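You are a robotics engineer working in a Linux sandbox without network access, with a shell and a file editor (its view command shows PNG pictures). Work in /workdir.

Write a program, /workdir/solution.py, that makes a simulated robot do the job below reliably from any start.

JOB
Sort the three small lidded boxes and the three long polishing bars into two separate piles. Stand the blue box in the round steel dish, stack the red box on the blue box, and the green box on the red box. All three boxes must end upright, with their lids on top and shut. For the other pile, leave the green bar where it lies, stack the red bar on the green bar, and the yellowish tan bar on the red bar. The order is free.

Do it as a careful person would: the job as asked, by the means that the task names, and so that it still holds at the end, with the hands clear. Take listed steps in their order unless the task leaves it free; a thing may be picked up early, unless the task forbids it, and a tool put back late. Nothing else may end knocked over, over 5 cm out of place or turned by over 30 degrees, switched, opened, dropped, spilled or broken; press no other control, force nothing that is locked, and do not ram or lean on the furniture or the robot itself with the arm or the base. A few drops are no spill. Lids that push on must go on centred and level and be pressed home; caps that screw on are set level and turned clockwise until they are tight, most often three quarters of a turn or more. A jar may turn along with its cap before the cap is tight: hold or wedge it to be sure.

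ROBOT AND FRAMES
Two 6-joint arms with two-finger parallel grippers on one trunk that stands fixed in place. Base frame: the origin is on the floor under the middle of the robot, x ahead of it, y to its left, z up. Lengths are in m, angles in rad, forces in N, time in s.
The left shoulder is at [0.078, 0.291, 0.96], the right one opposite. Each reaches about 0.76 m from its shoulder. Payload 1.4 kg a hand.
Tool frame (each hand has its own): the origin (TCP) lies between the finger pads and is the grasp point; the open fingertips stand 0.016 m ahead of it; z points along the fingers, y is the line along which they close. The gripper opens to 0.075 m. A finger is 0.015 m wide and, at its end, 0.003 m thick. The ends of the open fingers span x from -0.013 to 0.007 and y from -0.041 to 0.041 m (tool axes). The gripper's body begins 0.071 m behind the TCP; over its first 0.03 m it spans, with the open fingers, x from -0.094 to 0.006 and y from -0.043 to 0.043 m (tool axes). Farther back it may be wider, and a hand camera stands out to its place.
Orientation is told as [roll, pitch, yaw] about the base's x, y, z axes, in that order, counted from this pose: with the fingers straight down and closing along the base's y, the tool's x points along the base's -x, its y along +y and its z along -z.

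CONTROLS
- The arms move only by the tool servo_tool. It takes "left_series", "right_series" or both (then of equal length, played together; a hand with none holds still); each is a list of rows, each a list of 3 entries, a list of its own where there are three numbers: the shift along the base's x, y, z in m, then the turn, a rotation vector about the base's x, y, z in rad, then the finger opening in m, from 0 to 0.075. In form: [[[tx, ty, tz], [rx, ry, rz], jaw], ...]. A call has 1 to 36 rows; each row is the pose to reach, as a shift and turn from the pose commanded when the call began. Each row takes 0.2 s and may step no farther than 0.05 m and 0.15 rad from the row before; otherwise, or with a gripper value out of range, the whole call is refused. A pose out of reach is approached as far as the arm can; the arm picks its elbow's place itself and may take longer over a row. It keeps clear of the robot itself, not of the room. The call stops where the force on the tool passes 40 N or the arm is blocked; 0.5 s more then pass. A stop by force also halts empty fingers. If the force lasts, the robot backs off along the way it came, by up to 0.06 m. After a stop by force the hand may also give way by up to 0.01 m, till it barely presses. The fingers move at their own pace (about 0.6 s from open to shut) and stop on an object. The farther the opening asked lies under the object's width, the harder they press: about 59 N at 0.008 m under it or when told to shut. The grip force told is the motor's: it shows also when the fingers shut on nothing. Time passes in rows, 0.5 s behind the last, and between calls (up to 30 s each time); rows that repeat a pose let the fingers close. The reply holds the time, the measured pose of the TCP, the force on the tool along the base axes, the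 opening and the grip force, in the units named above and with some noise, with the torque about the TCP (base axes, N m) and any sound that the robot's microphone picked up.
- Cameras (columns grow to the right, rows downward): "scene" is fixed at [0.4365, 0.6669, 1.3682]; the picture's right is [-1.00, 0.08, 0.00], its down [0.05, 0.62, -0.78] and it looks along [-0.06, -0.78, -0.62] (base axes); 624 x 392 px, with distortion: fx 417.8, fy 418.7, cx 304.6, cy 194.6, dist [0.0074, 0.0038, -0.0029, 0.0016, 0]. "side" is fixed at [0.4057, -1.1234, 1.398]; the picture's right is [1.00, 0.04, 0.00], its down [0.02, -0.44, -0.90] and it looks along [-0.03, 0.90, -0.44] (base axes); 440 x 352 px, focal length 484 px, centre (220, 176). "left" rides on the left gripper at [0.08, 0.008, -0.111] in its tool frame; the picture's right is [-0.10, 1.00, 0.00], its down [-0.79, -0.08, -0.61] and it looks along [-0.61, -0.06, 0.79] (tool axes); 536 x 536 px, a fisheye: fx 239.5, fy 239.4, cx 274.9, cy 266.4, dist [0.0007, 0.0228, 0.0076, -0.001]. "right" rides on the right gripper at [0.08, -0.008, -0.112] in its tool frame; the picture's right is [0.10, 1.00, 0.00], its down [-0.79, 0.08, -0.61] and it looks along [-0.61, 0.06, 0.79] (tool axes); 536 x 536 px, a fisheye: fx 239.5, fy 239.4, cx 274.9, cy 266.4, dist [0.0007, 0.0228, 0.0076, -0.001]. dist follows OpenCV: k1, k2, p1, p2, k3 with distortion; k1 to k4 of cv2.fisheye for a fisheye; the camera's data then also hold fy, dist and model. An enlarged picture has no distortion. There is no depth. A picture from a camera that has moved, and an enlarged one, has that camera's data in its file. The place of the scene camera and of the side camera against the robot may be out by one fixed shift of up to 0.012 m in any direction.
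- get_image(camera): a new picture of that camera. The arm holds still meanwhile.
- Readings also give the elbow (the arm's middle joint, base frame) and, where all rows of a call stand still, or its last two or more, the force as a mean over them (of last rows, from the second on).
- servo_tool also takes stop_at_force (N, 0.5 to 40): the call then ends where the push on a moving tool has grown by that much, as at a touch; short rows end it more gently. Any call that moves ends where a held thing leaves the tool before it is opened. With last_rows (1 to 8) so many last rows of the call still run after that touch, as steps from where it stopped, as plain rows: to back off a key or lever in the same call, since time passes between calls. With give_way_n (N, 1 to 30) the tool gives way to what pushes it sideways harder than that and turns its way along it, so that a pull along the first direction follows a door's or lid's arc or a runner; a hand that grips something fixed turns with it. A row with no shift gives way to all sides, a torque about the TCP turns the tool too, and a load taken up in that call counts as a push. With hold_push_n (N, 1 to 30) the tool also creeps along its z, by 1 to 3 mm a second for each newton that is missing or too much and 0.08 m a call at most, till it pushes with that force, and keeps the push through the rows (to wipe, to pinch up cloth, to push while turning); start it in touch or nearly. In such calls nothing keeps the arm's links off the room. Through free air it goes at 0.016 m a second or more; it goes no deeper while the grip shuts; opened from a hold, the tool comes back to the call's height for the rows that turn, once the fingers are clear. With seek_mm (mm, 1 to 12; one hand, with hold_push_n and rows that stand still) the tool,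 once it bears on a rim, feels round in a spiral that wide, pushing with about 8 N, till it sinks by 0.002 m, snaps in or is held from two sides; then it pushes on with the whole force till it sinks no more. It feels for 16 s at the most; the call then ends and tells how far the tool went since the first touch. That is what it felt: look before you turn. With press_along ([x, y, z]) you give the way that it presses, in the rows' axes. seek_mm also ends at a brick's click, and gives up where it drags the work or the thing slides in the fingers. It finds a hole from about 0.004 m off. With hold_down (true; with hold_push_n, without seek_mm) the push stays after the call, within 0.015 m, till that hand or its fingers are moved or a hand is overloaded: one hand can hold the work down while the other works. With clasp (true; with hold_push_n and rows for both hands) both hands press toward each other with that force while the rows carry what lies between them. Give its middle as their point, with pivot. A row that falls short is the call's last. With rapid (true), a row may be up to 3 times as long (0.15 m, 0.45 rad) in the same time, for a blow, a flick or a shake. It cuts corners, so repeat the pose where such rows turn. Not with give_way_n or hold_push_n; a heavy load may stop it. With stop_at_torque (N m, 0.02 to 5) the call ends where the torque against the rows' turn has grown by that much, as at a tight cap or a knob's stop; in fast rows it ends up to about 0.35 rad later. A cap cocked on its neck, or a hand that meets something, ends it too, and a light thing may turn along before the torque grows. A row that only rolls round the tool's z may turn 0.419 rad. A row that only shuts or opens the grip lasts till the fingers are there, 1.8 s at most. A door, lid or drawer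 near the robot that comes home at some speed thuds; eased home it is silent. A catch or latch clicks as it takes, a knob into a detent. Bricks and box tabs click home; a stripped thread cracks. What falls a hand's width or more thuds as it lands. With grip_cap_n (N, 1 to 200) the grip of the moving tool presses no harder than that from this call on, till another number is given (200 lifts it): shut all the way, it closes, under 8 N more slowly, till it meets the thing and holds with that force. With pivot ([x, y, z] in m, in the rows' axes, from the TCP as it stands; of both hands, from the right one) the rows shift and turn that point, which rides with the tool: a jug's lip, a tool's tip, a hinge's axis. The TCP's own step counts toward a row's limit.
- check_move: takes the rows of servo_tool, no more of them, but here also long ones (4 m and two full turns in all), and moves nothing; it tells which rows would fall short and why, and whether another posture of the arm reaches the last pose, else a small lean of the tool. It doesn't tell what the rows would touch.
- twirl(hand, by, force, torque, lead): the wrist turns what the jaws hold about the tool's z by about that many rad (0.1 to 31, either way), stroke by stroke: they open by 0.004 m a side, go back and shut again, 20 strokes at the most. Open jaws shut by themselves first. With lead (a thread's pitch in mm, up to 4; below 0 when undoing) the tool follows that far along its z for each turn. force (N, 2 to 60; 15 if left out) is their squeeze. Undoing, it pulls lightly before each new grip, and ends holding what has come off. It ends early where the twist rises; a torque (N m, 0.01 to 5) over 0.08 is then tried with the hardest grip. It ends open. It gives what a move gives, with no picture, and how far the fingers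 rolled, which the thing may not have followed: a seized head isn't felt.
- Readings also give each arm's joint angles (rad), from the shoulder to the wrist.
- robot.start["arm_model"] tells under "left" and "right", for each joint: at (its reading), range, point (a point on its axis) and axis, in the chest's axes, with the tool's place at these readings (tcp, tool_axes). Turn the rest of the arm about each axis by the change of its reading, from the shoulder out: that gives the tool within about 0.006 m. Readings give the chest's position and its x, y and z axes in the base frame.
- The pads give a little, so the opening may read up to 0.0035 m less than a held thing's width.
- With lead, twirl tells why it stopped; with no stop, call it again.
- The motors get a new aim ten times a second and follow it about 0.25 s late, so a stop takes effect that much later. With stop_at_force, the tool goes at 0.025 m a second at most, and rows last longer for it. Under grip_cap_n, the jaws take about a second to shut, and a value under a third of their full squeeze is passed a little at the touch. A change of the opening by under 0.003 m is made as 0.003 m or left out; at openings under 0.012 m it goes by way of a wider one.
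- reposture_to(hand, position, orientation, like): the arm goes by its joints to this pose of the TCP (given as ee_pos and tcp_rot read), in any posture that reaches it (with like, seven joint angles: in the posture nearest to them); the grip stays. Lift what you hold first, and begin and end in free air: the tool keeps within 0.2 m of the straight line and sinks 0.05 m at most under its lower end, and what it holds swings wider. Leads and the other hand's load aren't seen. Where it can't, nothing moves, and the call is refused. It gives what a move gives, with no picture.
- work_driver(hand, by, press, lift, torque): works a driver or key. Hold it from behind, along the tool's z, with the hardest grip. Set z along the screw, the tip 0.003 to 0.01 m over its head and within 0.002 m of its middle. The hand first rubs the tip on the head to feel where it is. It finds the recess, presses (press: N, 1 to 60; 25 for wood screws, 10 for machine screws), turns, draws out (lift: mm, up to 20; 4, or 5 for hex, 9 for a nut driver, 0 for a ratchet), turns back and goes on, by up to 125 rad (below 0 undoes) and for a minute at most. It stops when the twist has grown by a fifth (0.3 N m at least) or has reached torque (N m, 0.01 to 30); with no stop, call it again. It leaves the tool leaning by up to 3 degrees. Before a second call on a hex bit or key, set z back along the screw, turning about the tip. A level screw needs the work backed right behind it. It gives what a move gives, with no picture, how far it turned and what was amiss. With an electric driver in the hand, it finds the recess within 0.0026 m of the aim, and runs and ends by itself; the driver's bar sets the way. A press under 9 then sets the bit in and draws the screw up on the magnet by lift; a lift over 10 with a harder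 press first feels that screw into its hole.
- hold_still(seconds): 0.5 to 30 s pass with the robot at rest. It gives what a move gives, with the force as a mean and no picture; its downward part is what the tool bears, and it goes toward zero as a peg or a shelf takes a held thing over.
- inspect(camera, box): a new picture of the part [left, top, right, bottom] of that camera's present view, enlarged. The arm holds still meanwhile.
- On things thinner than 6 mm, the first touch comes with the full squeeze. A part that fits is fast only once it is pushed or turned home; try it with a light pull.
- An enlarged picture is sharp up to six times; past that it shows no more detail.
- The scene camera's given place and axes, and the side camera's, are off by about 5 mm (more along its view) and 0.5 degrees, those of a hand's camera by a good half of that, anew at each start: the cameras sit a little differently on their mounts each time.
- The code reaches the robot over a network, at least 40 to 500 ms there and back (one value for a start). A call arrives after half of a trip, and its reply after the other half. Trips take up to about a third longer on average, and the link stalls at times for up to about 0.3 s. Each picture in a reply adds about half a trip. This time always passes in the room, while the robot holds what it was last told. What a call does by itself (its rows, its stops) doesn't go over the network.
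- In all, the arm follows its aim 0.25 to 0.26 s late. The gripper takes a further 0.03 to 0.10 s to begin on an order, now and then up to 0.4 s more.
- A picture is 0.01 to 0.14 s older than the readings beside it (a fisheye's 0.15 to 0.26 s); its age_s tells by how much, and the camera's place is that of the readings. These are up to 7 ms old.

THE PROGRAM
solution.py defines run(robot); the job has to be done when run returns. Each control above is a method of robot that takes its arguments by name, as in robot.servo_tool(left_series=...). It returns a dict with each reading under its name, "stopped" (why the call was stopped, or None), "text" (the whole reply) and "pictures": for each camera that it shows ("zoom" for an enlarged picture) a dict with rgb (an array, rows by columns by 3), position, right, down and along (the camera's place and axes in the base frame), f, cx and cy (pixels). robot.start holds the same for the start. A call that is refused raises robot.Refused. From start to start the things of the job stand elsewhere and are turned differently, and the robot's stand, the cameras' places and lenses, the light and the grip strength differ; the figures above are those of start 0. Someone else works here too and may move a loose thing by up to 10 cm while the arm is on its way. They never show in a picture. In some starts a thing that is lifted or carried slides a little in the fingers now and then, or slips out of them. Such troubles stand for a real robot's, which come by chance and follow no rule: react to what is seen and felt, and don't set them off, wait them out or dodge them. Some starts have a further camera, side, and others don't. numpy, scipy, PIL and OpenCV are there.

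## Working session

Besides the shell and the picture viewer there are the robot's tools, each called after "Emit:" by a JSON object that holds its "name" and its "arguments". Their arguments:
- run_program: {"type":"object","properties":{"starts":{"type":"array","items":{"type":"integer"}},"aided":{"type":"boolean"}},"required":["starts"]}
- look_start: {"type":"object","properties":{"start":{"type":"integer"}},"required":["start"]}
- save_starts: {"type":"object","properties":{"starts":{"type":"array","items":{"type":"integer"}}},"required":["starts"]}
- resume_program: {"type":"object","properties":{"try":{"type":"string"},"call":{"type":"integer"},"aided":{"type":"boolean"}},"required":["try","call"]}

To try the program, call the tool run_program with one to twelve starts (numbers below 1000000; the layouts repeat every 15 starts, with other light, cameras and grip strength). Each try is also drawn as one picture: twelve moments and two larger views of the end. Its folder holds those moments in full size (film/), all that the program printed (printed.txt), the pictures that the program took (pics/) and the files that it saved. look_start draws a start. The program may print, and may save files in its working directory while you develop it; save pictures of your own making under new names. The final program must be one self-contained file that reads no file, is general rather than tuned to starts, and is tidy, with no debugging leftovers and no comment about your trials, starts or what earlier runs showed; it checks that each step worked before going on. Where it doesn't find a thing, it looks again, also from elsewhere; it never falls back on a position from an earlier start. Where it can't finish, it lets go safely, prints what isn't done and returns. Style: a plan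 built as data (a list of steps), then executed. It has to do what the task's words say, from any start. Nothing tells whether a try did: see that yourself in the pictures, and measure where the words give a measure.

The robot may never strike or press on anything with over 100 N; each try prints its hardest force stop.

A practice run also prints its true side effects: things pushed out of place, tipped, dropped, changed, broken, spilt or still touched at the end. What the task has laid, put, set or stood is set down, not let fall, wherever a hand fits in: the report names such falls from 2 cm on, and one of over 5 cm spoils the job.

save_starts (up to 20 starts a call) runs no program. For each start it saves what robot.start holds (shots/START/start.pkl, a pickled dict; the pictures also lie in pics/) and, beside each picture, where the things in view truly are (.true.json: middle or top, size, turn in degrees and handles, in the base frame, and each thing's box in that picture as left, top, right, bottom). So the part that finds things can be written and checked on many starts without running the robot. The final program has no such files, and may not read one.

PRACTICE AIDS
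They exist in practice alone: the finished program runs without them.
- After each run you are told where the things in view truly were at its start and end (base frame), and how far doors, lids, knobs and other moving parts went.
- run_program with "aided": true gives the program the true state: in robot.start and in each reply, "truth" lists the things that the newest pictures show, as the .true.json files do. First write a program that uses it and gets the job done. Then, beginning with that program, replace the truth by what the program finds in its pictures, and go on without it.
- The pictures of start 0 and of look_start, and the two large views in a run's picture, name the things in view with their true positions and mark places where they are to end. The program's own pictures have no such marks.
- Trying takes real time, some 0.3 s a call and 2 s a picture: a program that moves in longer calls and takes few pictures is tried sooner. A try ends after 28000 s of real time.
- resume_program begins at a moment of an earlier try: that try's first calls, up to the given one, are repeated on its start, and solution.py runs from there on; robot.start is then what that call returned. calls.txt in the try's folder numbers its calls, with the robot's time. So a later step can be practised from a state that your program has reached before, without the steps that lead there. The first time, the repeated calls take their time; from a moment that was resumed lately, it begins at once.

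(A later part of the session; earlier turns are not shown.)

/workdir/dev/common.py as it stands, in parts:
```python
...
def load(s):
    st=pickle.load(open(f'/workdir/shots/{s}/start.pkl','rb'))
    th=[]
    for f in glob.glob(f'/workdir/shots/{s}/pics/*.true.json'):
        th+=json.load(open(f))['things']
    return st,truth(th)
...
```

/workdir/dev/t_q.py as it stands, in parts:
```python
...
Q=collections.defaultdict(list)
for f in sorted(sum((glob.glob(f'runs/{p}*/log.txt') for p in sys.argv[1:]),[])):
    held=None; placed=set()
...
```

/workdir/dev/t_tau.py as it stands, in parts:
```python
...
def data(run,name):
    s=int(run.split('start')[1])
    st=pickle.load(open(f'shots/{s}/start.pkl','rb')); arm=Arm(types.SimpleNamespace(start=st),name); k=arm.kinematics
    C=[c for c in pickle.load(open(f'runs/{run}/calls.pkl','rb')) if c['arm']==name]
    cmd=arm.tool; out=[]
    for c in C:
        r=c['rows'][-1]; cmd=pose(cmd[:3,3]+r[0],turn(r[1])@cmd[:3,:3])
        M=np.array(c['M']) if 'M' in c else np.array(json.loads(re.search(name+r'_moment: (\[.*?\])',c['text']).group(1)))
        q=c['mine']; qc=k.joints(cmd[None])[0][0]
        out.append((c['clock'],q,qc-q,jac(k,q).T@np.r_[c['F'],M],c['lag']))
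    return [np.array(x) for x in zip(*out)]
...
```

View /tmp/m.png

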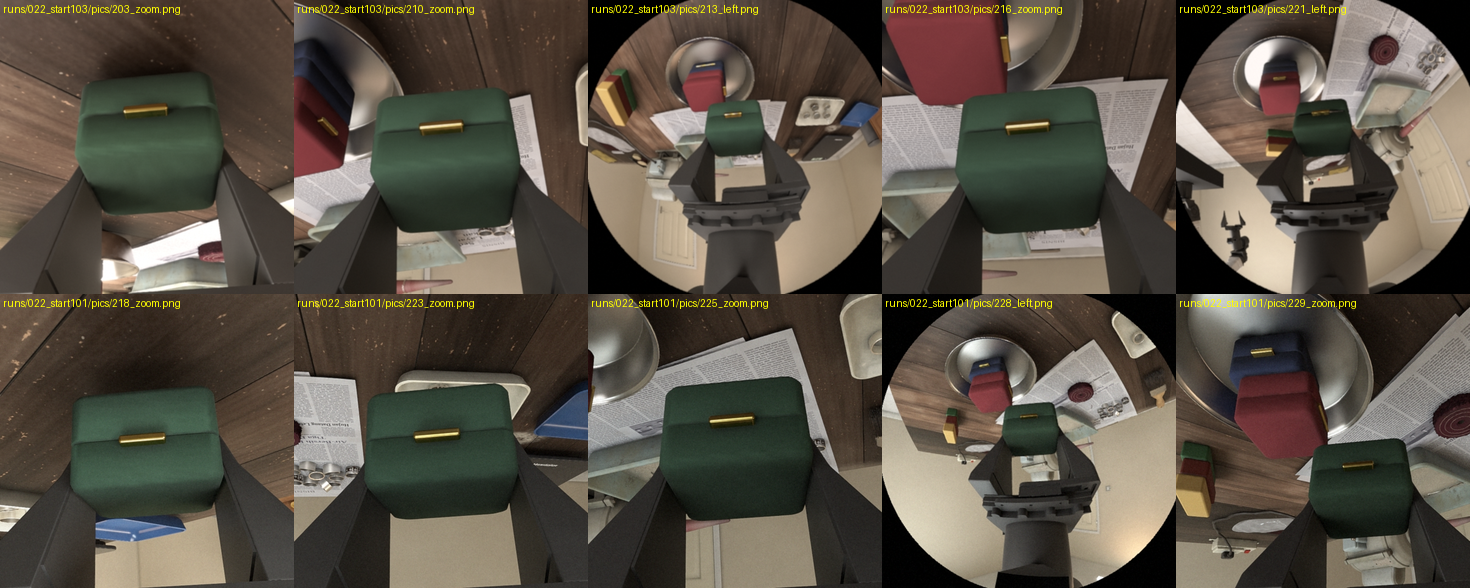

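Emit:
{"name": "run_program", "arguments": {"starts": [112,113,114,115,116,117,118,119,120,121,122,123]}}

```text
start 112: the program ran to its end; ended at 355 s after 192 calls; force stops 0; side effects: none; picture: runs/024_start112/film.png
truly, at the start (base frame, m): ring box middle [0.296, 0.013, 0.77], turned -96.0 degrees; steel parts dish middle [0.473, 0.057, 0.781], turned -89.0 degrees; ring box middle [0.336, 0.184, 0.77], turned 127.0 degrees; blue ring box lid middle [0.296, 0.013, 0.791], turned to -0.0 degrees (shut 0.0, open 95.0); ring box middle [0.379, 0.268, 0.77], turned 84.0 degrees; red ring box lid middle [0.336, 0.184, 0.791], turned to -0.0 degrees (shut 0.0, open 95.0); red rouge bar middle [0.354, -0.118, 0.772], turned 110.0 degrees; green compound bar middle [0.475, -0.12, 0.772], turned -29.0 degrees; new tan compound bar middle [0.424, -0.235, 0.772], turned -81.0 degrees; green ring box lid middle [0.379, 0.268, 0.791], turned to -0.0 degrees (shut 0.0, open 95.0); mid-size patterned cast silver ring middle [0.57, 0.278, 0.77], turned 174.0 degrees; small cast silver signet ring middle [0.566, 0.316, 0.768], turned -119.0 degrees; casting dish middle [0.585, 0.3, 0.769], turned 94.0 degrees; small narrow plain cast silver ring middle [0.604, 0.268, 0.768], turned -27.0 degrees; mid-size cast silver signet ring middle [0.603, 0.301, 0.769], turned 40.0 degrees; large wide plain cast silver ring middle [0.598, 0.333, 0.769], turned 107.0 degrees
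truly, at the end (base frame, m): ring box middle [0.473, 0.057, 0.784], turned -16.0 degrees; steel parts dish middle [0.473, 0.057, 0.781], turned -89.0 degrees; ring box middle [0.472, 0.06, 0.821], turned 74.0 degrees; blue ring box lid middle [0.473, 0.057, 0.805], turned to -0.0 degrees (shut 0.0, open 95.0); ring box middle [0.473, 0.06, 0.858], turned 75.0 degrees; red ring box lid middle [0.472, 0.059, 0.842], turned to -0.0 degrees (shut 0.0, open 95.0); red rouge bar middle [0.476, -0.119, 0.796], turned 150.0 degrees; green compound bar middle [0.475, -0.12, 0.772], turned -29.0 degrees; new tan compound bar middle [0.477, -0.119, 0.82], turned -30.0 degrees
truly, parts that move: blue ring box lid turns from 0 (shut) to 95 (open) degrees: -0 at the start, -0 to 0.5 on the way, -0 at the end; red ring box lid turns from 0 (shut) to 95 (open) degrees: -0 at the start, -0 to -0 on the way, -0 at the end; green ring box lid turns from 0 (shut) to 95 (open) degrees: -0 at the start, -0 to -0 on the way, -0 at the end; sanding spindle turns from 0 (shut) to 360 (open) degrees: 0 at the start, 0 to 0 on the way, 0 at the end
clock 353.4 pictures 69 real 302

start 113: the program ran to its end; ended at 407 s after 250 calls; force stops 0; side effects: none; picture: runs/024_start113/film.png
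truly, at the start (base frame, m): ring box middle [0.401, -0.015, 0.77], turned 67.0 degrees; steel parts dish middle [0.582, 0.019, 0.781], turned -3.0 degrees; ring box middle [0.456, 0.153, 0.77], turned -23.0 degrees; blue ring box lid middle [0.401, -0.015, 0.791], turned to -0.0 degrees (shut 0.0, open 95.0); ring box middle [0.507, 0.316, 0.77], turned -53.0 degrees; red ring box lid middle [0.456, 0.153, 0.791], turned to -0.0 degrees (shut 0.0, open 95.0); red rouge bar middle [0.43, -0.1, 0.772], turned 90.0 degrees; green compound bar middle [0.554, -0.21, 0.772], turned 31.0 degrees; new tan compound bar middle [0.407, -0.192, 0.772], turned -68.0 degrees; green ring box lid middle [0.507, 0.316, 0.791], turned to -0.0 degrees (shut 0.0, open 95.0)
truly, at the end (base frame, m): ring box middle [0.581, 0.02, 0.784], turned 79.0 degrees; steel parts dish middle [0.582, 0.019, 0.781], turned -3.0 degrees; ring box middle [0.589, 0.016, 0.821], turned -104.0 degrees; blue ring box lid middle [0.581, 0.02, 0.805], turned to -0.0 degrees (shut 0.0, open 95.0); ring box middle [0.591, 0.012, 0.858], turned -103.0 degrees; red ring box lid middle [0.589, 0.016, 0.842], turned to -0.0 degrees (shut 0.0, open 95.0); red rouge bar middle [0.556, -0.207, 0.796], turned 31.0 degrees; green compound bar middle [0.554, -0.21, 0.772], turned 31.0 degrees; new tan compound bar middle [0.559, -0.209, 0.82], turned -149.0 degrees
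truly, parts that move: blue ring box lid turns from 0 (shut) to 95 (open) degrees: -0 at the start, -0 to -0 on the way, -0 at the end; red ring box lid turns from 0 (shut) to 95 (open) degrees: -0 at the start, -0 to -0 on the way, -0 at the end; green ring box lid turns from 0 (shut) to 95 (open) degrees: -0 at the start, -0 to 0.1 on the way, -0 at the end; sanding spindle turns from 0 (shut) to 360 (open) degrees: 0 at the start, 0 to 0 on the way, 0 at the end; table drawer slides from 0 (shut) to 330 (open) mm: 92 at the start, 92 to 92 on the way, 92 at the end
Stacking the red box: lost sight of the red box.
clock 406.5 pictures 86 real 357

start 114: the program ran to its end; ended at 321 s after 202 calls; force stops 0; side effects: none; picture: runs/024_start114/film.png
truly, at the start (base frame, m): ring box middle [0.297, -0.115, 0.77], turned -86.0 degrees; steel parts dish middle [0.48, -0.01, 0.781], turned 90.0 degrees; ring box middle [0.353, 0.029, 0.77], turned 90.0 degrees; blue ring box lid middle [0.297, -0.115, 0.791], turned to -0.0 degrees (shut 0.0, open 95.0); ring box middle [0.411, 0.218, 0.77], turned -140.0 degrees; red ring box lid middle [0.353, 0.029, 0.791], turned to -0.0 degrees (shut 0.0, open 95.0); red rouge bar middle [0.296, -0.225, 0.772], turned 150.0 degrees; green compound bar middle [0.48, -0.216, 0.772], turned -110.0 degrees; new tan compound bar middle [0.307, -0.383, 0.772], turned 55.0 degrees; green ring box lid middle [0.411, 0.218, 0.791], turned to -0.0 degrees (shut 0.0, open 95.0); mid-size patterned cast silver ring middle [0.57, 0.228, 0.77], turned 174.0 degrees; small cast silver signet ring middle [0.566, 0.266, 0.768], turned -119.0 degrees; small narrow plain cast silver ring middle [0.604,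 0.218, 0.768], turned -27.0 degrees; casting dish middle [0.585, 0.25, 0.769], turned 94.0 degrees; motor cord middle [0.591, -0.512, 0.782]; mid-size cast silver signet ring middle [0.603, 0.251, 0.769], turned 40.0 degrees
truly, at the end (base frame, m): ring box middle [0.48, -0.007, 0.784], turned -166.0 degrees; steel parts dish middle [0.48, -0.01, 0.781], turned 90.0 degrees; ring box middle [0.482, -0.006, 0.821], turned 104.0 degrees; blue ring box lid middle [0.48, -0.006, 0.805], turned to -0.0 degrees (shut 0.0, open 95.0); ring box middle [0.481, -0.007, 0.858], turned -76.0 degrees; red ring box lid middle [0.482, -0.006, 0.842], turned to -0.0 degrees (shut 0.0, open 95.0); red rouge bar middle [0.48, -0.217, 0.796], turned 69.0 degrees; green compound bar middle [0.48, -0.216, 0.772], turned -110.0 degrees; new tan compound bar middle [0.479, -0.219, 0.82], turned 68.0 degrees
truly, parts that move: blue ring box lid turns from 0 (shut) to 95 (open) degrees: -0 at the start, -0 to 0.1 on the way, -0 at the end; red ring box lid turns from 0 (shut) to 95 (open) degrees: -0 at the start, -0 to -0 on the way, -0 at the end; green ring box lid turns from 0 (shut) to 95 (open) degrees: -0 at the start, -0 to -0 on the way, -0 at the end; sanding spindle turns from 0 (shut) to 360 (open) degrees: 0 at the start, 0 to 0 on the way, 0 at the end
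clock 320.9 pictures 74 real 296

start 115: the program ran to its end; ended at 421 s after 238 calls; force stops 0; side effects: none; picture: runs/024_start115/film.png
truly, at the start (base frame, m): ring box middle [0.397, -0.035, 0.77], turned 10.0 degrees; steel parts dish middle [0.58, -0.01, 0.781], turned 90.0 degrees; ring box middle [0.429, 0.072, 0.77], turned 135.0 degrees; blue ring box lid middle [0.397, -0.035, 0.791], turned to -0.0 degrees (shut 0.0, open 95.0); ring box middle [0.485, 0.164, 0.77], turned 59.0 degrees; red ring box lid middle [0.429, 0.072, 0.791], turned to -0.0 degrees (shut 0.0, open 95.0); red rouge bar middle [0.468, -0.154, 0.772], turned -169.0 degrees; green compound bar middle [0.525, -0.178, 0.772], turned 176.0 degrees; new tan compound bar middle [0.374, -0.242, 0.772], turned 172.0 degrees; green ring box lid middle [0.485, 0.164, 0.791], turned to -0.0 degrees (shut 0.0, open 95.0); mid-size patterned cast silver ring middle [0.67, 0.228, 0.77], turned 174.0 degrees; small cast silver signet ring middle [0.666, 0.266, 0.768], turned -119.0 degrees; casting dish middle [0.685, 0.25, 0.769], turned 94.0 degrees; mid-size cast silver signet ring middle [0.703, 0.251, 0.769], turned 40.0 degrees
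truly, at the end (base frame, m): ring box middle [0.581, -0.01, 0.784], turned -63.0 degrees; steel parts dish middle [0.58, -0.01, 0.781], turned 90.0 degrees; ring box middle [0.586, -0.006, 0.821], turned 116.0 degrees; blue ring box lid middle [0.58, -0.01, 0.805], turned to -0.0 degrees (shut 0.0, open 95.0); ring box middle [0.589, -0.007, 0.858], turned -63.0 degrees; red ring box lid middle [0.587, -0.006, 0.842], turned to -0.0 degrees (shut 0.0, open 95.0); red rouge bar middle [0.526, -0.178, 0.796], turned -4.0 degrees; green compound bar middle [0.525, -0.178, 0.772], turned 176.0 degrees; new tan compound bar middle [0.525, -0.176, 0.82], turned 176.0 degrees
truly, parts that move: blue ring box lid turns from 0 (shut) to 95 (open) degrees: -0 at the start, -0 to -0 on the way, -0 at the end; red ring box lid turns from 0 (shut) to 95 (open) degrees: -0 at the start, -0 to -0 on the way, -0 at the end; green ring box lid turns from 0 (shut) to 95 (open) degrees: -0 at the start, -0 to -0 on the way, -0 at the end; sanding spindle turns from 0 (shut) to 360 (open) degrees: 0 at the start, 0 to 0 on the way, 0 at the end
clock 420.1 pictures 82 real 385

start 116: the program ran to its end; ended at 388 s after 210 calls; force stops 0; side effects: none; picture: runs/024_start116/film.png
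truly, at the start (base frame, m): ring box middle [0.356, -0.039, 0.77], turned -126.0 degrees; steel parts dish middle [0.52, 0.002, 0.781], turned -174.0 degrees; ring box middle [0.377, 0.046, 0.77], turned -72.0 degrees; blue ring box lid middle [0.356, -0.039, 0.791], turned to -0.0 degrees (shut 0.0, open 95.0); ring box middle [0.415, 0.25, 0.77], turned -43.0 degrees; red ring box lid middle [0.377, 0.046, 0.791], turned to -0.0 degrees (shut 0.0, open 95.0); red rouge bar middle [0.405, -0.153, 0.772], turned 95.0 degrees; green compound bar middle [0.495, -0.245, 0.772], turned -167.0 degrees; new tan compound bar middle [0.402, -0.243, 0.772], turned -158.0 degrees; green ring box lid middle [0.415, 0.25, 0.791], turned to -0.0 degrees (shut 0.0, open 95.0); mid-size patterned cast silver ring middle [0.62, 0.228, 0.77], turned 174.0 degrees; small cast silver signet ring middle [0.616, 0.266, 0.768], turned -119.0 degrees
truly, at the end (base frame, m): ring box middle [0.525, 0.002, 0.784], turned -170.0 degrees; steel parts dish middle [0.52, 0.002, 0.781], turned -173.0 degrees; ring box middle [0.528, 0.004, 0.821], turned -80.0 degrees; blue ring box lid middle [0.524, 0.002, 0.805], turned to -0.0 degrees (shut 0.0, open 95.0); ring box middle [0.528, 0.002, 0.858], turned -79.0 degrees; red ring box lid middle [0.528, 0.004, 0.842], turned to -0.0 degrees (shut 0.0, open 95.0); red rouge bar middle [0.497, -0.243, 0.796], turned -167.0 degrees; green compound bar middle [0.495, -0.245, 0.772], turned -167.0 degrees; new tan compound bar middle [0.495, -0.24, 0.82], turned -167.0 degrees
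truly, parts that move: blue ring box lid turns from 0 (shut) to 95 (open) degrees: -0 at the start, -0 to -0 on the way, -0 at the end; red ring box lid turns from 0 (shut) to 95 (open) degrees: -0 at the start, -0 to -0 on the way, -0 at the end; green ring box lid turns from 0 (shut) to 95 (open) degrees: -0 at the start, -0 to 0.1 on the way, -0 at the end; sanding spindle turns from 0 (shut) to 360 (open) degrees: 0 at the start, 0 to 0 on the way, 0 at the end
clock 387.5 pictures 72 real 315

start 117: the program ran to its end; ended at 427 s after 203 calls; force stops 0; side effects: none; picture: runs/024_start117/film.png
truly, at the start (base frame, m): ring box middle [0.407, 0.002, 0.77], turned -164.0 degrees; steel parts dish middle [0.58, 0.04, 0.781], turned 90.0 degrees; ring box middle [0.438, 0.087, 0.77], turned 145.0 degrees; blue ring box lid middle [0.407, 0.002, 0.791], turned to -0.0 degrees (shut 0.0, open 95.0); ring box middle [0.482, 0.314, 0.77], turned 54.0 degrees; red ring box lid middle [0.438, 0.087, 0.791], turned to -0.0 degrees (shut 0.0, open 95.0); red rouge bar middle [0.423, -0.11, 0.772], turned -67.0 degrees; green compound bar middle [0.555, -0.112, 0.772], turned -95.0 degrees; new tan compound bar middle [0.466, -0.308, 0.772], turned -73.0 degrees; green ring box lid middle [0.482, 0.314, 0.791], turned to -0.0 degrees (shut 0.0, open 95.0)
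truly, at the end (base frame, m): ring box middle [0.583, 0.037, 0.784], turned 132.0 degrees; steel parts dish middle [0.58, 0.04, 0.781], turned 90.0 degrees; ring box middle [0.585, 0.038, 0.821], turned 41.0 degrees; blue ring box lid middle [0.584, 0.037, 0.805], turned to -0.0 degrees (shut 0.0, open 95.0); ring box middle [0.586, 0.037, 0.858], turned 41.0 degrees; red ring box lid middle [0.585, 0.038, 0.842], turned to -0.0 degrees (shut 0.0, open 95.0); red rouge bar middle [0.554, -0.113, 0.796], turned -96.0 degrees; green compound bar middle [0.555, -0.112, 0.772], turned -95.0 degrees; new tan compound bar middle [0.555, -0.114, 0.82], turned -96.0 degrees
truly, parts that move: blue ring box lid turns from 0 (shut) to 95 (open) degrees: -0 at the start, -0 to -0 on the way, -0 at the end; red ring box lid turns from 0 (shut) to 95 (open) degrees: -0 at the start, -0 to -0 on the way, -0 at the end; green ring box lid turns from 0 (shut) to 95 (open) degrees: -0 at the start, -0 to -0 on the way, -0 at the end; sanding spindle turns from 0 (shut) to 360 (open) degrees: 0 at the start, 0 to 0 on the way, 0 at the end
clock 425.1 pictures 70 real 332

start 118: the program ran to its end; ended at 343 s after 211 calls; force stops 0; side effects: none; picture: runs/024_start118/film.png
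truly, at the start (base frame, m): ring box middle [0.298, -0.04, 0.77], turned -145.0 degrees; steel parts dish middle [0.48, -0.01, 0.781], turned 90.0 degrees; ring box middle [0.321, 0.14, 0.77], turned -80.0 degrees; blue ring box lid middle [0.298, -0.04, 0.791], turned to -0.0 degrees (shut 0.0, open 95.0); ring box middle [0.396, 0.226, 0.77], turned -133.0 degrees; red ring box lid middle [0.321, 0.14, 0.791], turned to -0.0 degrees (shut 0.0, open 95.0); red rouge bar middle [0.356, -0.148, 0.772], turned 1.0 degrees; green compound bar middle [0.478, -0.22, 0.772], turned -112.0 degrees; new tan compound bar middle [0.399, -0.358, 0.772], turned -132.0 degrees; green ring box lid middle [0.396, 0.226, 0.791], turned to -0.0 degrees (shut 0.0, open 95.0); mid-size patterned cast silver ring middle [0.57, 0.228, 0.77], turned 174.0 degrees; red polishing mop middle [0.665, 0.056, 0.769], turned 90.0 degrees; small cast silver signet ring middle [0.566, 0.266, 0.768], turned -119.0 degrees; casting dish middle [0.585, 0.25, 0.769], turned 94.0 degrees; small narrow plain cast silver ring middle [0.604, 0.218, 0.768], turned -27.0 degrees; mid-size cast silver signet ring middle [0.603, 0.251, 0.769], turned 40.0 degrees
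truly, at the end (base frame, m): ring box middle [0.479, -0.011, 0.784], turned 90.0 degrees; steel parts dish middle [0.48, -0.01, 0.781], turned 90.0 degrees; ring box middle [0.483, -0.011, 0.821], turned -90.0 degrees; blue ring box lid middle [0.48, -0.011, 0.805], turned to -0.0 degrees (shut 0.0, open 95.0); ring box middle [0.483, -0.012, 0.858], turned -89.0 degrees; red ring box lid middle [0.482, -0.011, 0.842], turned to -0.0 degrees (shut 0.0, open 95.0); red rouge bar middle [0.478, -0.22, 0.796], turned -112.0 degrees; green compound bar middle [0.478, -0.22, 0.772], turned -112.0 degrees; new tan compound bar middle [0.477, -0.222, 0.82], turned -112.0 degrees
truly, parts that move: blue ring box lid turns from 0 (shut) to 95 (open) degrees: -0 at the start, -0 to -0 on the way, -0 at the end; red ring box lid turns from 0 (shut) to 95 (open) degrees: -0 at the start, -0 to -0 on the way, -0 at the end; green ring box lid turns from 0 (shut) to 95 (open) degrees: -0 at the start, -0 to -0 on the way, -0 at the end; sanding spindle turns from 0 (shut) to 360 (open) degrees: 0 at the start, 0 to 0 on the way, 0 at the end
clock 342.8 pictures 76 real 294

start 119: the program ran to its end; ended at 425 s after 229 calls; force stops 0; side effects: none; picture: runs/024_start119/film.png
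truly, at the start (base frame, m): ring box middle [0.334, 0.045, 0.77], turned 62.0 degrees; steel parts dish middle [0.531, 0.105, 0.781], turned -93.0 degrees; ring box middle [0.498, 0.242, 0.77], turned 10.0 degrees; blue ring box lid middle [0.334, 0.045, 0.791], turned to -0.0 degrees (shut 0.0, open 95.0); ring box middle [0.528, 0.353, 0.77], turned 63.0 degrees; red ring box lid middle [0.498, 0.242, 0.791], turned to -0.0 degrees (shut 0.0, open 95.0); red rouge bar middle [0.392, -0.071, 0.772], turned -115.0 degrees; green compound bar middle [0.534, -0.124, 0.772], turned -104.0 degrees; new tan compound bar middle [0.399, -0.204, 0.772], turned -52.0 degrees; green ring box lid middle [0.528, 0.353, 0.791], turned to -0.0 degrees (shut 0.0, open 95.0); mid-size patterned cast silver ring middle [0.62, 0.328, 0.77], turned 174.0 degrees; small cast silver signet ring middle [0.616, 0.366, 0.768], turned -119.0 degrees; casting dish middle [0.635, 0.35, 0.769], turned 94.0 degrees; small narrow plain cast silver ring middle [0.654, 0.318, 0.768], turned -27.0 degrees; mid-size cast silver signet ring middle [0.653, 0.351, 0.769], turned 40.0 degrees; large wide plain cast silver ring middle [0.648, 0.383, 0.769], turned 107.0 degrees
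truly, at the end (base frame, m): ring box middle [0.532, 0.108, 0.784], turned 63.0 degrees; steel parts dish middle [0.531, 0.105, 0.781], turned -93.0 degrees; ring box middle [0.538, 0.108, 0.821], turned 62.0 degrees; blue ring box lid middle [0.533, 0.108, 0.805], turned to -0.0 degrees (shut 0.0, open 95.0); ring box middle [0.537, 0.108, 0.858], turned 62.0 degrees; red ring box lid middle [0.539, 0.108, 0.842], turned to -0.0 degrees (shut 0.0, open 95.0); red rouge bar middle [0.532, -0.124, 0.796], turned -104.0 degrees; green compound bar middle [0.534, -0.124, 0.772], turned -104.0 degrees; new tan compound bar middle [0.531, -0.127, 0.82], turned -105.0 degrees
truly, parts that move: blue ring box lid turns from 0 (shut) to 95 (open) degrees: -0 at the start, -0 to -0 on the way, -0 at the end; red ring box lid turns from 0 (shut) to 95 (open) degrees: -0 at the start, -0 to -0 on the way, -0 at the end; green ring box lid turns from 0 (shut) to 95 (open) degrees: -0 at the start, -0 to -0 on the way, -0 at the end; outlet switch turns from -12 (shut) to 12 (open) degrees: 12 at the start, 12 to 12 on the way, 12 at the end; sanding spindle turns from 0 (shut) to 360 (open) degrees: 0 at the start, 0 to 0 on the way, 0 at the end
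Stacking the red box: lost sight of the red box.
clock 423.3 pictures 77 real 342

start 120: the program ran to its end; ended at 534 s after 284 calls; force stops 0; side effects: none; picture: runs/024_start120/film.png
truly, at the start (base frame, m): ring box middle [0.409, 0.021, 0.77], turned 159.0 degrees; steel parts dish middle [0.579, 0.063, 0.781], turned 5.0 degrees; ring box middle [0.424, 0.109, 0.77], turned -23.0 degrees; blue ring box lid middle [0.409, 0.021, 0.791], turned to -0.0 degrees (shut 0.0, open 95.0); ring box middle [0.523, 0.28, 0.77], turned -85.0 degrees; red ring box lid middle [0.424, 0.109, 0.791], turned to -0.0 degrees (shut 0.0, open 95.0); red rouge bar middle [0.414, -0.073, 0.772], turned 73.0 degrees; green compound bar middle [0.571, -0.155, 0.772], turned 140.0 degrees; new tan compound bar middle [0.418, -0.336, 0.772], turned -43.0 degrees; green ring box lid middle [0.523, 0.28, 0.791], turned to -0.0 degrees (shut 0.0, open 95.0); mid-size patterned cast silver ring middle [0.67, 0.278, 0.77], turned 174.0 degrees; small cast silver signet ring middle [0.666, 0.316, 0.768], turned -119.0 degrees; casting dish middle [0.685, 0.3, 0.769], turned 94.0 degrees; small narrow plain cast silver ring middle [0.704, 0.268, 0.768], turned -27.0 degrees; mid-size cast silver signet ring middle [0.703, 0.301, 0.769], turned 40.0 degrees; large wide plain cast silver ring middle [0.698, 0.333, 0.769], turned 107.0 degrees
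truly, at the end (base frame, m): ring box middle [0.579, 0.063, 0.784], turned -119.0 degrees; steel parts dish middle [0.579, 0.063, 0.781], turned 5.0 degrees; ring box middle [0.585, 0.06, 0.821], turned 62.0 degrees; blue ring box lid middle [0.579, 0.063, 0.805], turned to -0.0 degrees (shut 0.0, open 95.0); ring box middle [0.588, 0.057, 0.858], turned -117.0 degrees; red ring box lid middle [0.585, 0.06, 0.842], turned to -0.0 degrees (shut 0.0, open 95.0); red rouge bar middle [0.568, -0.159, 0.796], turned 140.0 degrees; green compound bar middle [0.571, -0.155, 0.772], turned 140.0 degrees; new tan compound bar middle [0.571, -0.157, 0.82], turned -41.0 degrees
truly, parts that move: blue ring box lid turns from 0 (shut) to 95 (open) degrees: -0 at the start, -0 to 0.2 on the way, -0 at the end; red ring box lid turns from 0 (shut) to 95 (open) degrees: -0 at the start, -0 to 3.6 on the way, -0 at the end; green ring box lid turns from 0 (shut) to 95 (open) degrees: -0 at the start, -0 to 0.2 on the way, -0 at the end; sanding spindle turns from 0 (shut) to 360 (open) degrees: 0 at the start, 0 to 0 on the way, 0 at the end
Stacking the red box: lost sight of the red box.
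Stacking the red box: the red box slid in the fingers.
clock 533.4 pictures 90 real 428

start 121: the program ran to its end; ended at 336 s after 214 calls; force stops 0; side effects: none; picture: runs/024_start121/film.png
truly, at the start (base frame, m): ring box middle [0.347, 0.046, 0.77], turned -124.0 degrees; steel parts dish middle [0.53, 0.09, 0.781], turned 90.0 degrees; ring box middle [0.369, 0.145, 0.77], turned 56.0 degrees; blue ring box lid middle [0.347, 0.046, 0.791], turned to -0.0 degrees (shut 0.0, open 95.0); ring box middle [0.42, 0.311, 0.77], turned -26.0 degrees; red ring box lid middle [0.369, 0.145, 0.791], turned to -0.0 degrees (shut 0.0, open 95.0); red rouge bar middle [0.374, -0.135, 0.772], turned -70.0 degrees; green compound bar middle [0.513, -0.043, 0.772], turned -79.0 degrees; new tan compound bar middle [0.519, -0.127, 0.772], turned -79.0 degrees; green ring box lid middle [0.42, 0.311, 0.791], turned to -0.0 degrees (shut 0.0, open 95.0); mid-size patterned cast silver ring middle [0.62, 0.328, 0.77], turned 174.0 degrees; small cast silver signet ring middle [0.616, 0.366, 0.768], turned -119.0 degrees; casting dish middle [0.635, 0.35, 0.769], turned 94.0 degrees; small narrow plain cast silver ring middle [0.654, 0.318, 0.768], turned -27.0 degrees; mid-size cast silver signet ring middle [0.653, 0.351, 0.769], turned 40.0 degrees; large wide plain cast silver ring middle [0.648, 0.383, 0.769], turned 107.0 degrees
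truly, at the end (base frame, m): ring box middle [0.529, 0.093, 0.784], turned -150.0 degrees; steel parts dish middle [0.53, 0.09, 0.781], turned 90.0 degrees; ring box middle [0.531, 0.092, 0.821], turned 30.0 degrees; blue ring box lid middle [0.529, 0.093, 0.805], turned to -0.0 degrees (shut 0.0, open 95.0); ring box middle [0.53, 0.092, 0.858], turned -150.0 degrees; red ring box lid middle [0.531, 0.092, 0.842], turned to -0.0 degrees (shut 0.0, open 95.0); red rouge bar middle [0.51, -0.044, 0.796], turned -79.0 degrees; green compound bar middle [0.513, -0.043, 0.772], turned -79.0 degrees; new tan compound bar middle [0.514, -0.045, 0.82], turned -79.0 degrees
truly, parts that move: blue ring box lid turns from 0 (shut) to 95 (open) degrees: -0 at the start, -0 to 0.1 on the way, -0 at the end; red ring box lid turns from 0 (shut) to 95 (open) degrees: -0 at the start, -0 to -0 on the way, -0 at the end; green ring box lid turns from 0 (shut) to 95 (open) degrees: -0 at the start, -0 to -0 on the way, -0 at the end; outlet switch turns from -12 (shut) to 12 (open) degrees: 12 at the start, 12 to 12 on the way, 12 at the end; sanding spindle turns from 0 (shut) to 360 (open) degrees: 0 at the start, 0 to 0 on the way, 0 at the end
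clock 335.9 pictures 76 real 293

start 122: the program ran to its end; ended at 399 s after 199 calls; force stops 0; side effects: none; picture: runs/024_start122/film.png
truly, at the start (base frame, m): ring box middle [0.353, -0.036, 0.77], turned 162.0 degrees; steel parts dish middle [0.53, 0.04, 0.781], turned 90.0 degrees; ring box middle [0.409, 0.093, 0.77], turned 162.0 degrees; blue ring box lid middle [0.353, -0.036, 0.791], turned to -0.0 degrees (shut 0.0, open 95.0); ring box middle [0.525, 0.289, 0.77], turned 178.0 degrees; red ring box lid middle [0.409, 0.093, 0.791], turned to -0.0 degrees (shut 0.0, open 95.0); red rouge bar middle [0.384, -0.229, 0.772], turned 25.0 degrees; green compound bar middle [0.509, -0.168, 0.772], turned 117.0 degrees; new tan compound bar middle [0.473, -0.282, 0.772], turned 163.0 degrees; green ring box lid middle [0.525, 0.29, 0.791], turned to -0.0 degrees (shut 0.0, open 95.0); mid-size patterned cast silver ring middle [0.62, 0.278, 0.77], turned 174.0 degrees; small cast silver signet ring middle [0.616, 0.316, 0.768], turned -119.0 degrees; casting dish middle [0.635, 0.3, 0.769], turned 94.0 degrees; small narrow plain cast silver ring middle [0.654, 0.268, 0.768], turned -27.0 degrees; mid-size cast silver signet ring middle [0.653, 0.301, 0.769], turned 40.0 degrees; large wide plain cast silver ring middle [0.648, 0.333, 0.769], turned 107.0 degrees
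truly, at the end (base frame, m): ring box middle [0.533, 0.04, 0.784], turned 120.0 degrees; steel parts dish middle [0.53, 0.04, 0.781], turned 90.0 degrees; ring box middle [0.539, 0.04, 0.821], turned -151.0 degrees; blue ring box lid middle [0.533, 0.041, 0.805], turned to -0.0 degrees (shut 0.0, open 95.0); ring box middle [0.538, 0.039, 0.858], turned -151.0 degrees; red ring box lid middle [0.539, 0.04, 0.842], turned to -0.0 degrees (shut 0.0, open 95.0); red rouge bar middle [0.508, -0.167, 0.796], turned 117.0 degrees; green compound bar middle [0.509, -0.168, 0.772], turned 117.0 degrees; new tan compound bar middle [0.507, -0.167, 0.82], turned 117.0 degrees
truly, parts that move: blue ring box lid turns from 0 (shut) to 95 (open) degrees: -0 at the start, -0 to 0.7 on the way, -0 at the end; red ring box lid turns from 0 (shut) to 95 (open) degrees: -0 at the start, -0 to -0 on the way, -0 at the end; green ring box lid turns from 0 (shut) to 95 (open) degrees: -0 at the start, -0 to -0 on the way, -0 at the end; sanding spindle turns from 0 (shut) to 360 (open) degrees: 0 at the start, 0 to 0 on the way, 0 at the end; table drawer slides from 0 (shut) to 330 (open) mm: 92 at the start, 92 to 92 on the way, 92 at the end
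clock 397.7 pictures 70 real 318

start 123: the program ran to its end; ended at 379 s after 226 calls; force stops 0; side effects: none; picture: runs/024_start123/film.png
truly, at the start (base frame, m): ring box middle [0.351, -0.023, 0.77], turned -112.0 degrees; steel parts dish middle [0.525, 0.04, 0.781], turned -94.0 degrees; ring box middle [0.392, 0.164, 0.77], turned 86.0 degrees; blue ring box lid middle [0.351, -0.023, 0.791], turned to -0.0 degrees (shut 0.0, open 95.0); ring box middle [0.445, 0.251, 0.77], turned -109.0 degrees; red ring box lid middle [0.392, 0.164, 0.791], turned to -0.0 degrees (shut 0.0, open 95.0); red rouge bar middle [0.354, -0.12, 0.772], turned 100.0 degrees; green compound bar middle [0.505, -0.142, 0.772], turned 63.0 degrees; new tan compound bar middle [0.461, -0.314, 0.772], turned -31.0 degrees; green ring box lid middle [0.445, 0.251, 0.791], turned to -0.0 degrees (shut 0.0, open 95.0); mid-size patterned cast silver ring middle [0.62, 0.278, 0.77], turned 174.0 degrees; small cast silver signet ring middle [0.616, 0.316, 0.768], turned -119.0 degrees; casting dish middle [0.635, 0.3, 0.769], turned 94.0 degrees; small narrow plain cast silver ring middle [0.654, 0.268, 0.768], turned -27.0 degrees; mid-size cast silver signet ring middle [0.653, 0.301, 0.769], turned 40.0 degrees; large wide plain cast silver ring middle [0.648, 0.333, 0.769], turned 107.0 degrees
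truly, at the end (base frame, m): ring box middle [0.526, 0.037, 0.784], turned -44.0 degrees; steel parts dish middle [0.525, 0.04, 0.781], turned -94.0 degrees; ring box middle [0.531, 0.035, 0.821], turned 45.0 degrees; blue ring box lid middle [0.525, 0.037, 0.805], turned to -0.0 degrees (shut 0.0, open 95.0); ring box middle [0.533, 0.034, 0.858], turned -135.0 degrees; red ring box lid middle [0.531, 0.035, 0.842], turned to -0.0 degrees (shut 0.0, open 95.0); red rouge bar middle [0.505, -0.144, 0.796], turned 62.0 degrees; green compound bar middle [0.505, -0.142, 0.772], turned 63.0 degrees; new tan compound bar middle [0.508, -0.147, 0.82], turned -117.0 degrees
truly, parts that move: blue ring box lid turns from 0 (shut) to 95 (open) degrees: -0 at the start, -0 to -0 on the way, -0 at the end; red ring box lid turns from 0 (shut) to 95 (open) degrees: -0 at the start, -0 to 0.4 on the way, -0 at the end; green ring box lid turns from 0 (shut) to 95 (open) degrees: -0 at the start, -0 to 0.1 on the way, -0 at the end; sanding spindle turns from 0 (shut) to 360 (open) degrees: 0 at the start, 0 to 0 on the way, 0 at the end
clock 378.0 pictures 77 real 316
```

```bash
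cd /workdir && grep -h -c "" runs/024_*/log.txt | tr '\n' ' '; echo; grep "failed\|hidden\|not found\|AIM\|way round\|  ! \|merit -" runs/02[134]_*/log.txt | sed 's/runs\///; s/\/log.txt//' | cut -c1-150 | awk '!/merit -0.00[0-9]/' | head -60; python dev/t_q.py 024 2>&1 | tail -25
```

```text
161 197 155 192 162 164 161 168 200 176 151 183 
021_start40:[153 #35] measure failed blue box 0.008333333333333333 1.0 0.9999994884443757 -0.00034825190288356733
021_start53:[264 #52] measure failed red box 0.23333333333333334 1.0 0.9999864400052354 0.011354631220777511
021_start56:[78 #17] measure hidden green bar 0.16666666666666666
021_start56:[83 #18] measure hidden green bar 0.18333333333333332
021_start56:[86 #19] measure hidden green bar 0.14166666666666666
021_start56:[124 #29] measure hidden red bar 0.2
021_start58:[19 #2] camera not found right
021_start58:[107 #27] measure hidden red bar 0.24166666666666667
021_start59:[202 #33] measure failed blue box 0.0 1.0 1.0 0.0
021_start62:[119 #27] measure hidden red bar 0.23333333333333334
021_start63:[178 #40]   ! stopped in row 7 (right hand): the held thing left the tool; the commanded pose is now the measured one ['heard: thud', 'sto
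023_start101:[87 #15] measure hidden green bar 0.14166666666666666
023_start101:[135 #25] measure hidden red bar 0.19166666666666668
023_start101:[140 #26] measure hidden red bar 0.20833333333333334
023_start103:[20 #2] camera not found right
023_start105:[261 #49] measure failed red box 0.008333333333333333 1.0 0.9999999901463326 -0.0001742095289058998
024_start113:[249 #51] measure failed red box 0.008333333333333333 1.0 0.9999999983174163 9.34938839817212e-05
024_start114:[17 #2] camera not found right
024_start114:[110 #29] measure hidden red bar 0.20833333333333334
024_start115:[268 #55] way round [ 0.385 -0.03 ] 0.0
024_start116:[79 #15] measure hidden green bar 0.14166666666666666
024_start116:[121 #25] measure hidden red bar 0.20833333333333334
024_start119:[274 #47] measure failed red box 0.0 1.0 0.9999999982032869 0.00025280912187142235
024_start120:[282 #49] measure failed red box 0.008333333333333333 1.0 0.9999999574139432 -0.0008403441632158781
024_start123:[122 #28] measure hidden red bar 0.24166666666666667
hold red bar           n  66 med 1.00 low  0.87(024/115#13) 0.89(024/121#11) 0.89(024/121#17) 0.91(024/118#11)
hold red box           n  72 med 0.96 low  0.78(024/122#53) 0.79(024/122#52) 0.83(024/117#53) 0.85(024/113#65)
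hold tan bar           n  65 med 0.90 low  0.80(024/116#22) 0.81(024/120#30) 0.82(024/120#29) 0.84(024/116#24)
locate blue box        n  38 med 0.92 low  0.53(024/117#52) 0.54(024/123#56) 0.55(024/112#52) 0.55(024/116#47)
locate dish            n  24 med 0.71 low  0.51(024/117#41) 0.57(024/116#27) 0.57(024/120#32) 0.58(024/119#29)
locate green bar       n  24 med 0.97 low  0.87(024/112#4) 0.92(024/114#14) 0.92(024/117#13) 0.93(024/121#4)
locate green box       n  20 med 0.93 low  0.71(024/113#69) 0.78(024/113#71) 0.86(024/119#64) 0.86(024/122#55)
locate red bar         n  25 med 0.93 low  0.81(024/112#25) 0.84(024/123#24) 0.88(024/115#23) 0.88(024/116#23)
locate red box         n  36 med 0.95 low  0.65(024/121#71) 0.76(024/117#65) 0.77(024/115#76) 0.79(024/114#68)
locate tan bar         n  13 med 0.89 low  0.73(024/123#17) 0.78(024/114#18) 0.84(024/117#18) 0.86(024/115#16)
red bar                n  36 med 1.00 low  0.97(024/115#9) 0.99(024/114#10) 0.99(024/115#7) 0.99(024/117#8)
red bar placed         n  12 med 1.00 low  0.99(024/117#17) 1.00(024/112#16) 1.00(024/113#16) 1.00(024/114#17)
red bar under load     n  26 med 1.00 low  0.73(024/120#30) 0.74(024/120#29) 0.74(024/121#29) 0.75(024/121#28)
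red box                n  52 med 1.00 low  0.90(024/122#47) 0.91(024/120#63) 0.96(024/113#59) 0.97(024/117#48)
red box placed         n  12 med 1.00 low  0.79(024/115#53) 0.88(024/116#52) 0.93(024/121#59) 1.00(024/112#55)
red box under load     n  35 med 1.00 low  0.82(024/121#72) 0.85(024/117#66) 0.88(024/115#77) 0.90(024/119#73)
survey blue box        n  12 med 0.73 low  0.48(024/120#3) 0.64(024/116#3) 0.65(024/115#3) 0.66(024/112#3)
survey dish            n  12 med 0.84 low  0.68(024/122#3) 0.72(024/117#3) 0.76(024/113#3) 0.81(024/118#3)
survey green bar       n  12 med 0.98 low  0.90(024/115#3) 0.92(024/117#3) 0.96(024/112#3) 0.96(024/120#3)
survey green box       n  12 med 0.93 low  0.75(024/123#3) 0.78(024/113#3) 0.89(024/112#3) 0.89(024/114#4)
survey red bar         n  12 med 0.78 low  0.29(024/115#3) 0.69(024/114#4) 0.69(024/120#3) 0.72(024/121#3)
survey red box         n  12 med 0.88 low  0.51(024/116#3) 0.74(024/117#3) 0.74(024/120#3) 0.78(024/121#3)
survey tan bar         n  12 med 0.87 low  0.65(024/120#3) 0.69(024/116#3) 0.83(024/115#3) 0.84(024/117#3)
tan bar                n  39 med 1.00 low  0.91(024/116#20) 0.93(024/115#19) 0.94(024/122#20) 0.97(024/118#21)
tan bar placed         n  13 med 1.00 low  0.91(024/121#30) 0.99(024/113#27) 1.00(024/112#29) 1.00(024/114#30)
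```

```bash
cd /workdir && python - <<'E'
import glob,pickle,re,numpy as np
for r in sorted(glob.glob('runs/02[134]_*')):
    C=pickle.load(open(r+'/calls.pkl','rb')); F=np.array([c['F'] for c in C])
    L=open(r+'/log.txt').read()
    sv=re.findall(r'survey (\w+(?: box| bar)?) (.*)',L)
    weak=[(n,[float(x) for x in re.findall(r'\(\(?([01]\.\d+)\)?, ',s)][:2]) for n,s in sv]
    weak=[(n,s) for n,s in weak if not s or s[0]<0.5 or (len(s)>1 and s[1]>s[0]-0.2)]
    ck=[(n,[float(x) for x in re.findall(r'\(\(?([01]\.\d+)\)?, ',s)][:1]) for n,s in re.findall(r'check (\w+ \w+) (.*)',L)]
    print(r[5:],'Fz max %.0f |F| max %.0f'%(F[:,2].max(),np.linalg.norm(F,axis=1).max()),weak,[c for c in ck if not c[1] or c[1][0]<0.55])
E
```

```text
021_start23 Fz max 4 |F| max 11 [('red bar', [0.58, 0.58])] []
021_start40 Fz max 5 |F| max 13 [('red box', [0.88, 0.86]), ('green bar', [0.91, 0.91]), ('red bar', [0.26])] []
021_start53 Fz max 5 |F| max 10 [('green box', [0.79, 0.78]), ('tan bar', [0.91, 0.91])] [('green box', [0.51])]
021_start55 Fz max 5 |F| max 12 [('dish', [0.39]), ('red box', [0.7, 0.69]), ('green bar', [0.98, 0.98])] []
021_start56 Fz max 4 |F| max 10 [] [('green box', [0.36])]
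021_start57 Fz max 5 |F| max 10 [('red box', [0.88, 0.87]), ('green box', [0.86, 0.66]), ('red bar', [0.92, 0.92])] []
021_start58 Fz max 5 |F| max 13 [('red box', [0.89, 0.88])] []
021_start59 Fz max 5 |F| max 14 [('green box', [0.97, 0.97]), ('green bar', [0.98, 0.98])] []
021_start60 Fz max 4 |F| max 13 [('red box', [0.8, 0.8]), ('green box', [0.95, 0.95]), ('red bar', [0.61, 0.58]), ('tan bar', [0.84, 0.83])] []
021_start61 Fz max 4 |F| max 11 [('green box', [0.79, 0.79])] []
021_start62 Fz max 5 |F| max 9 [('green box', [0.9, 0.89])] []
021_start63 Fz max 6 |F| max 12 [('red box', [0.87, 0.87])] []
023_start100 Fz max 4 |F| max 15 [('red box', [0.89, 0.89]), ('green box', [0.94, 0.94]), ('green bar', [0.95, 0.95]), ('red bar', [0.42])] []
023_start101 Fz max 5 |F| max 9 [('blue box', [0.46]), ('red box', [0.81, 0.78]), ('green box', [0.94, 0.94])] [('green box', [0.44])]
023_start103 Fz max 6 |F| max 13 [('blue box', [0.64, 0.56]), ('red box', [0.96, 0.8])] []
023_start105 Fz max 6 |F| max 13 [('blue box', [0.73, 0.73]), ('red box', [0.87, 0.86]), ('green box', [0.96, 0.96]), ('red bar', [0.69, 0.69]), ('tan bar', [0.83, 0.82])] []
024_start112 Fz max 7 |F| max 11 [('blue box', [0.66, 0.59]), ('red box', [0.87, 0.87]), ('tan bar', [0.87, 0.86])] []
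024_start113 Fz max 5 |F| max 11 [('red bar', [0.87, 0.87]), ('tan bar', [0.92, 0.91])] []
024_start114 Fz max 6 |F| max 11 [('blue box', [0.73, 0.73]), ('green box', [0.89, 0.87]), ('tan bar', [0.87, 0.86])] []
024_start115 Fz max 6 |F| max 15 [('red box', [0.89, 0.89]), ('green bar', [0.9, 0.9]), ('red bar', [0.29])] []
024_start116 Fz max 5 |F| max 15 [('blue box', [0.64, 0.64]), ('green box', [0.95, 0.95]), ('green bar', [0.98, 0.98]), ('red bar', [0.92, 0.92]), ('tan bar', [0.69, 0.67])] []
024_start117 Fz max 4 |F| max 12 [('red box', [0.74, 0.62]), ('green bar', [0.92, 0.89]), ('red bar', [0.83, 0.82])] []
024_start118 Fz max 5 |F| max 10 [('blue box', [0.73, 0.66])] []
024_start119 Fz max 5 |F| max 11 [('blue box', [0.89, 0.87]), ('red bar', [0.76, 0.75])] []
024_start120 Fz max 9 |F| max 14 [('blue box', [0.48]), ('red box', [0.74, 0.74]), ('green box', [0.89, 0.86]), ('red bar', [0.69, 0.68]), ('tan bar', [0.65, 0.65])] [('green box', [0.35])]
024_start121 Fz max 5 |F| max 9 [('blue box', [0.67, 0.65]), ('green box', [0.89, 0.86])] []
024_start122 Fz max 6 |F| max 12 [('red box', [0.88, 0.88]), ('green box', [0.94, 0.94])] []
024_start123 Fz max 6 |F| max 8 [('dish', [0.98, 0.97]), ('red box', [0.96, 0.93]), ('tan bar', [0.92, 0.92])] []
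```

```bash
cd /workdir && cat dev/z_inject.py; cat dev/build.py
```

```text
# ---- development only: lets the load fall once, to test the recovery
INJECT = {(401.5, 239.5): ('red bar', 'lift'), (468.0, 239.5): ('tan bar', 'hover'), (481.9, 239.5): ('blue box', 'travel'), (454.4, 239.5): ('blue box', 'lookout'), (479.3, 239.5): ('red box', 'travel'), (401.8, 239.5): ('red box', 'hover'), (465.6, 239.5): ('green box', 'travel'), (493.3, 239.5): ('tan bar', 'travel')}
_watch = Job.watch_load
def _watch_load(self, view=None):
    import inspect
    P = self.robot.start['pictures']
    case = INJECT.get((round(float(P['scene']['f']), 3), round(float(P['left']['f']), 3)))
    if case and not DEV.get('dropped') and self.load.thing.name == case[0]:
        names = [f.function for f in inspect.stack(0)]
        phase = 'hover' if 'close_in' in names else 'lookout' if view else 'lift' if 'take' in names else 'travel' if apart(self.arm.tool, self.load.taken_at) > 0.03 else ''
        if phase == case[1] or (phase == 'lookout' and case[1] == 'travel'):
            DEV['dropped'] = True
            dev_log('INJECT', case, self.load_pose[:3, 3].round(3))
            print('test: let fall', case)
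            self.arm.set_opening(self.load.thing.shape.width + 0.008)
            self.arm.set_opening(self.load.thing.shape.width - GRIP)
    _watch(self, view)
Job.watch_load = _watch_load
import sys,glob,re
def build(dev=True):
    txt=''.join(open(f).read() for f in sorted(glob.glob('/workdir/src/[a-y]_*.py')))
    if dev:
        txt+=''.join(open(f).read() for f in sorted(glob.glob('/workdir/src/z_*.py')))
    else:
        txt=''.join(l for l in txt.splitlines(True) if '#DEV' not in l)
    return txt
if __name__=='__main__':
    open('/workdir/solution.py','w').write(build(len(sys.argv)<2))
```

```bash
cd /workdir && python - <<'E'
import pickle,re
cases=[('blue box','hover'),('red box','lookout'),('green box','lookout'),('green box','hover'),('tan bar','lookout'),('red bar','lookout'),('green box','travel'),('blue box','lookout')]
D={}
for s,c in zip([50,1,2,3,4,5,14,9],cases):
    st=pickle.load(open(f'shots/{s}/start.pkl','rb')); P=st['pictures']
    D[(round(float(P['scene']['f']),3),round(float(P['left']['f']),3))]=c
print(D,len(D))
t=open('dev/z_inject.py').read()
open('src/z_inject.py','w').write(re.sub(r'INJECT = .*','INJECT = '+repr(D),t))
E
python dev/build.py
```

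```text
{(454.4, 239.5): ('blue box', 'hover'), (524.2, 239.5): ('red box', 'lookout'), (423.6, 239.5): ('green box', 'lookout'), (433.3, 239.5): ('green box', 'hover'), (441.1, 239.5): ('tan bar', 'lookout'), (422.2, 239.5): ('red bar', 'lookout'), (447.2, 239.5): ('green box', 'travel'), (408.2, 239.5): ('blue box', 'lookout')} 8
```

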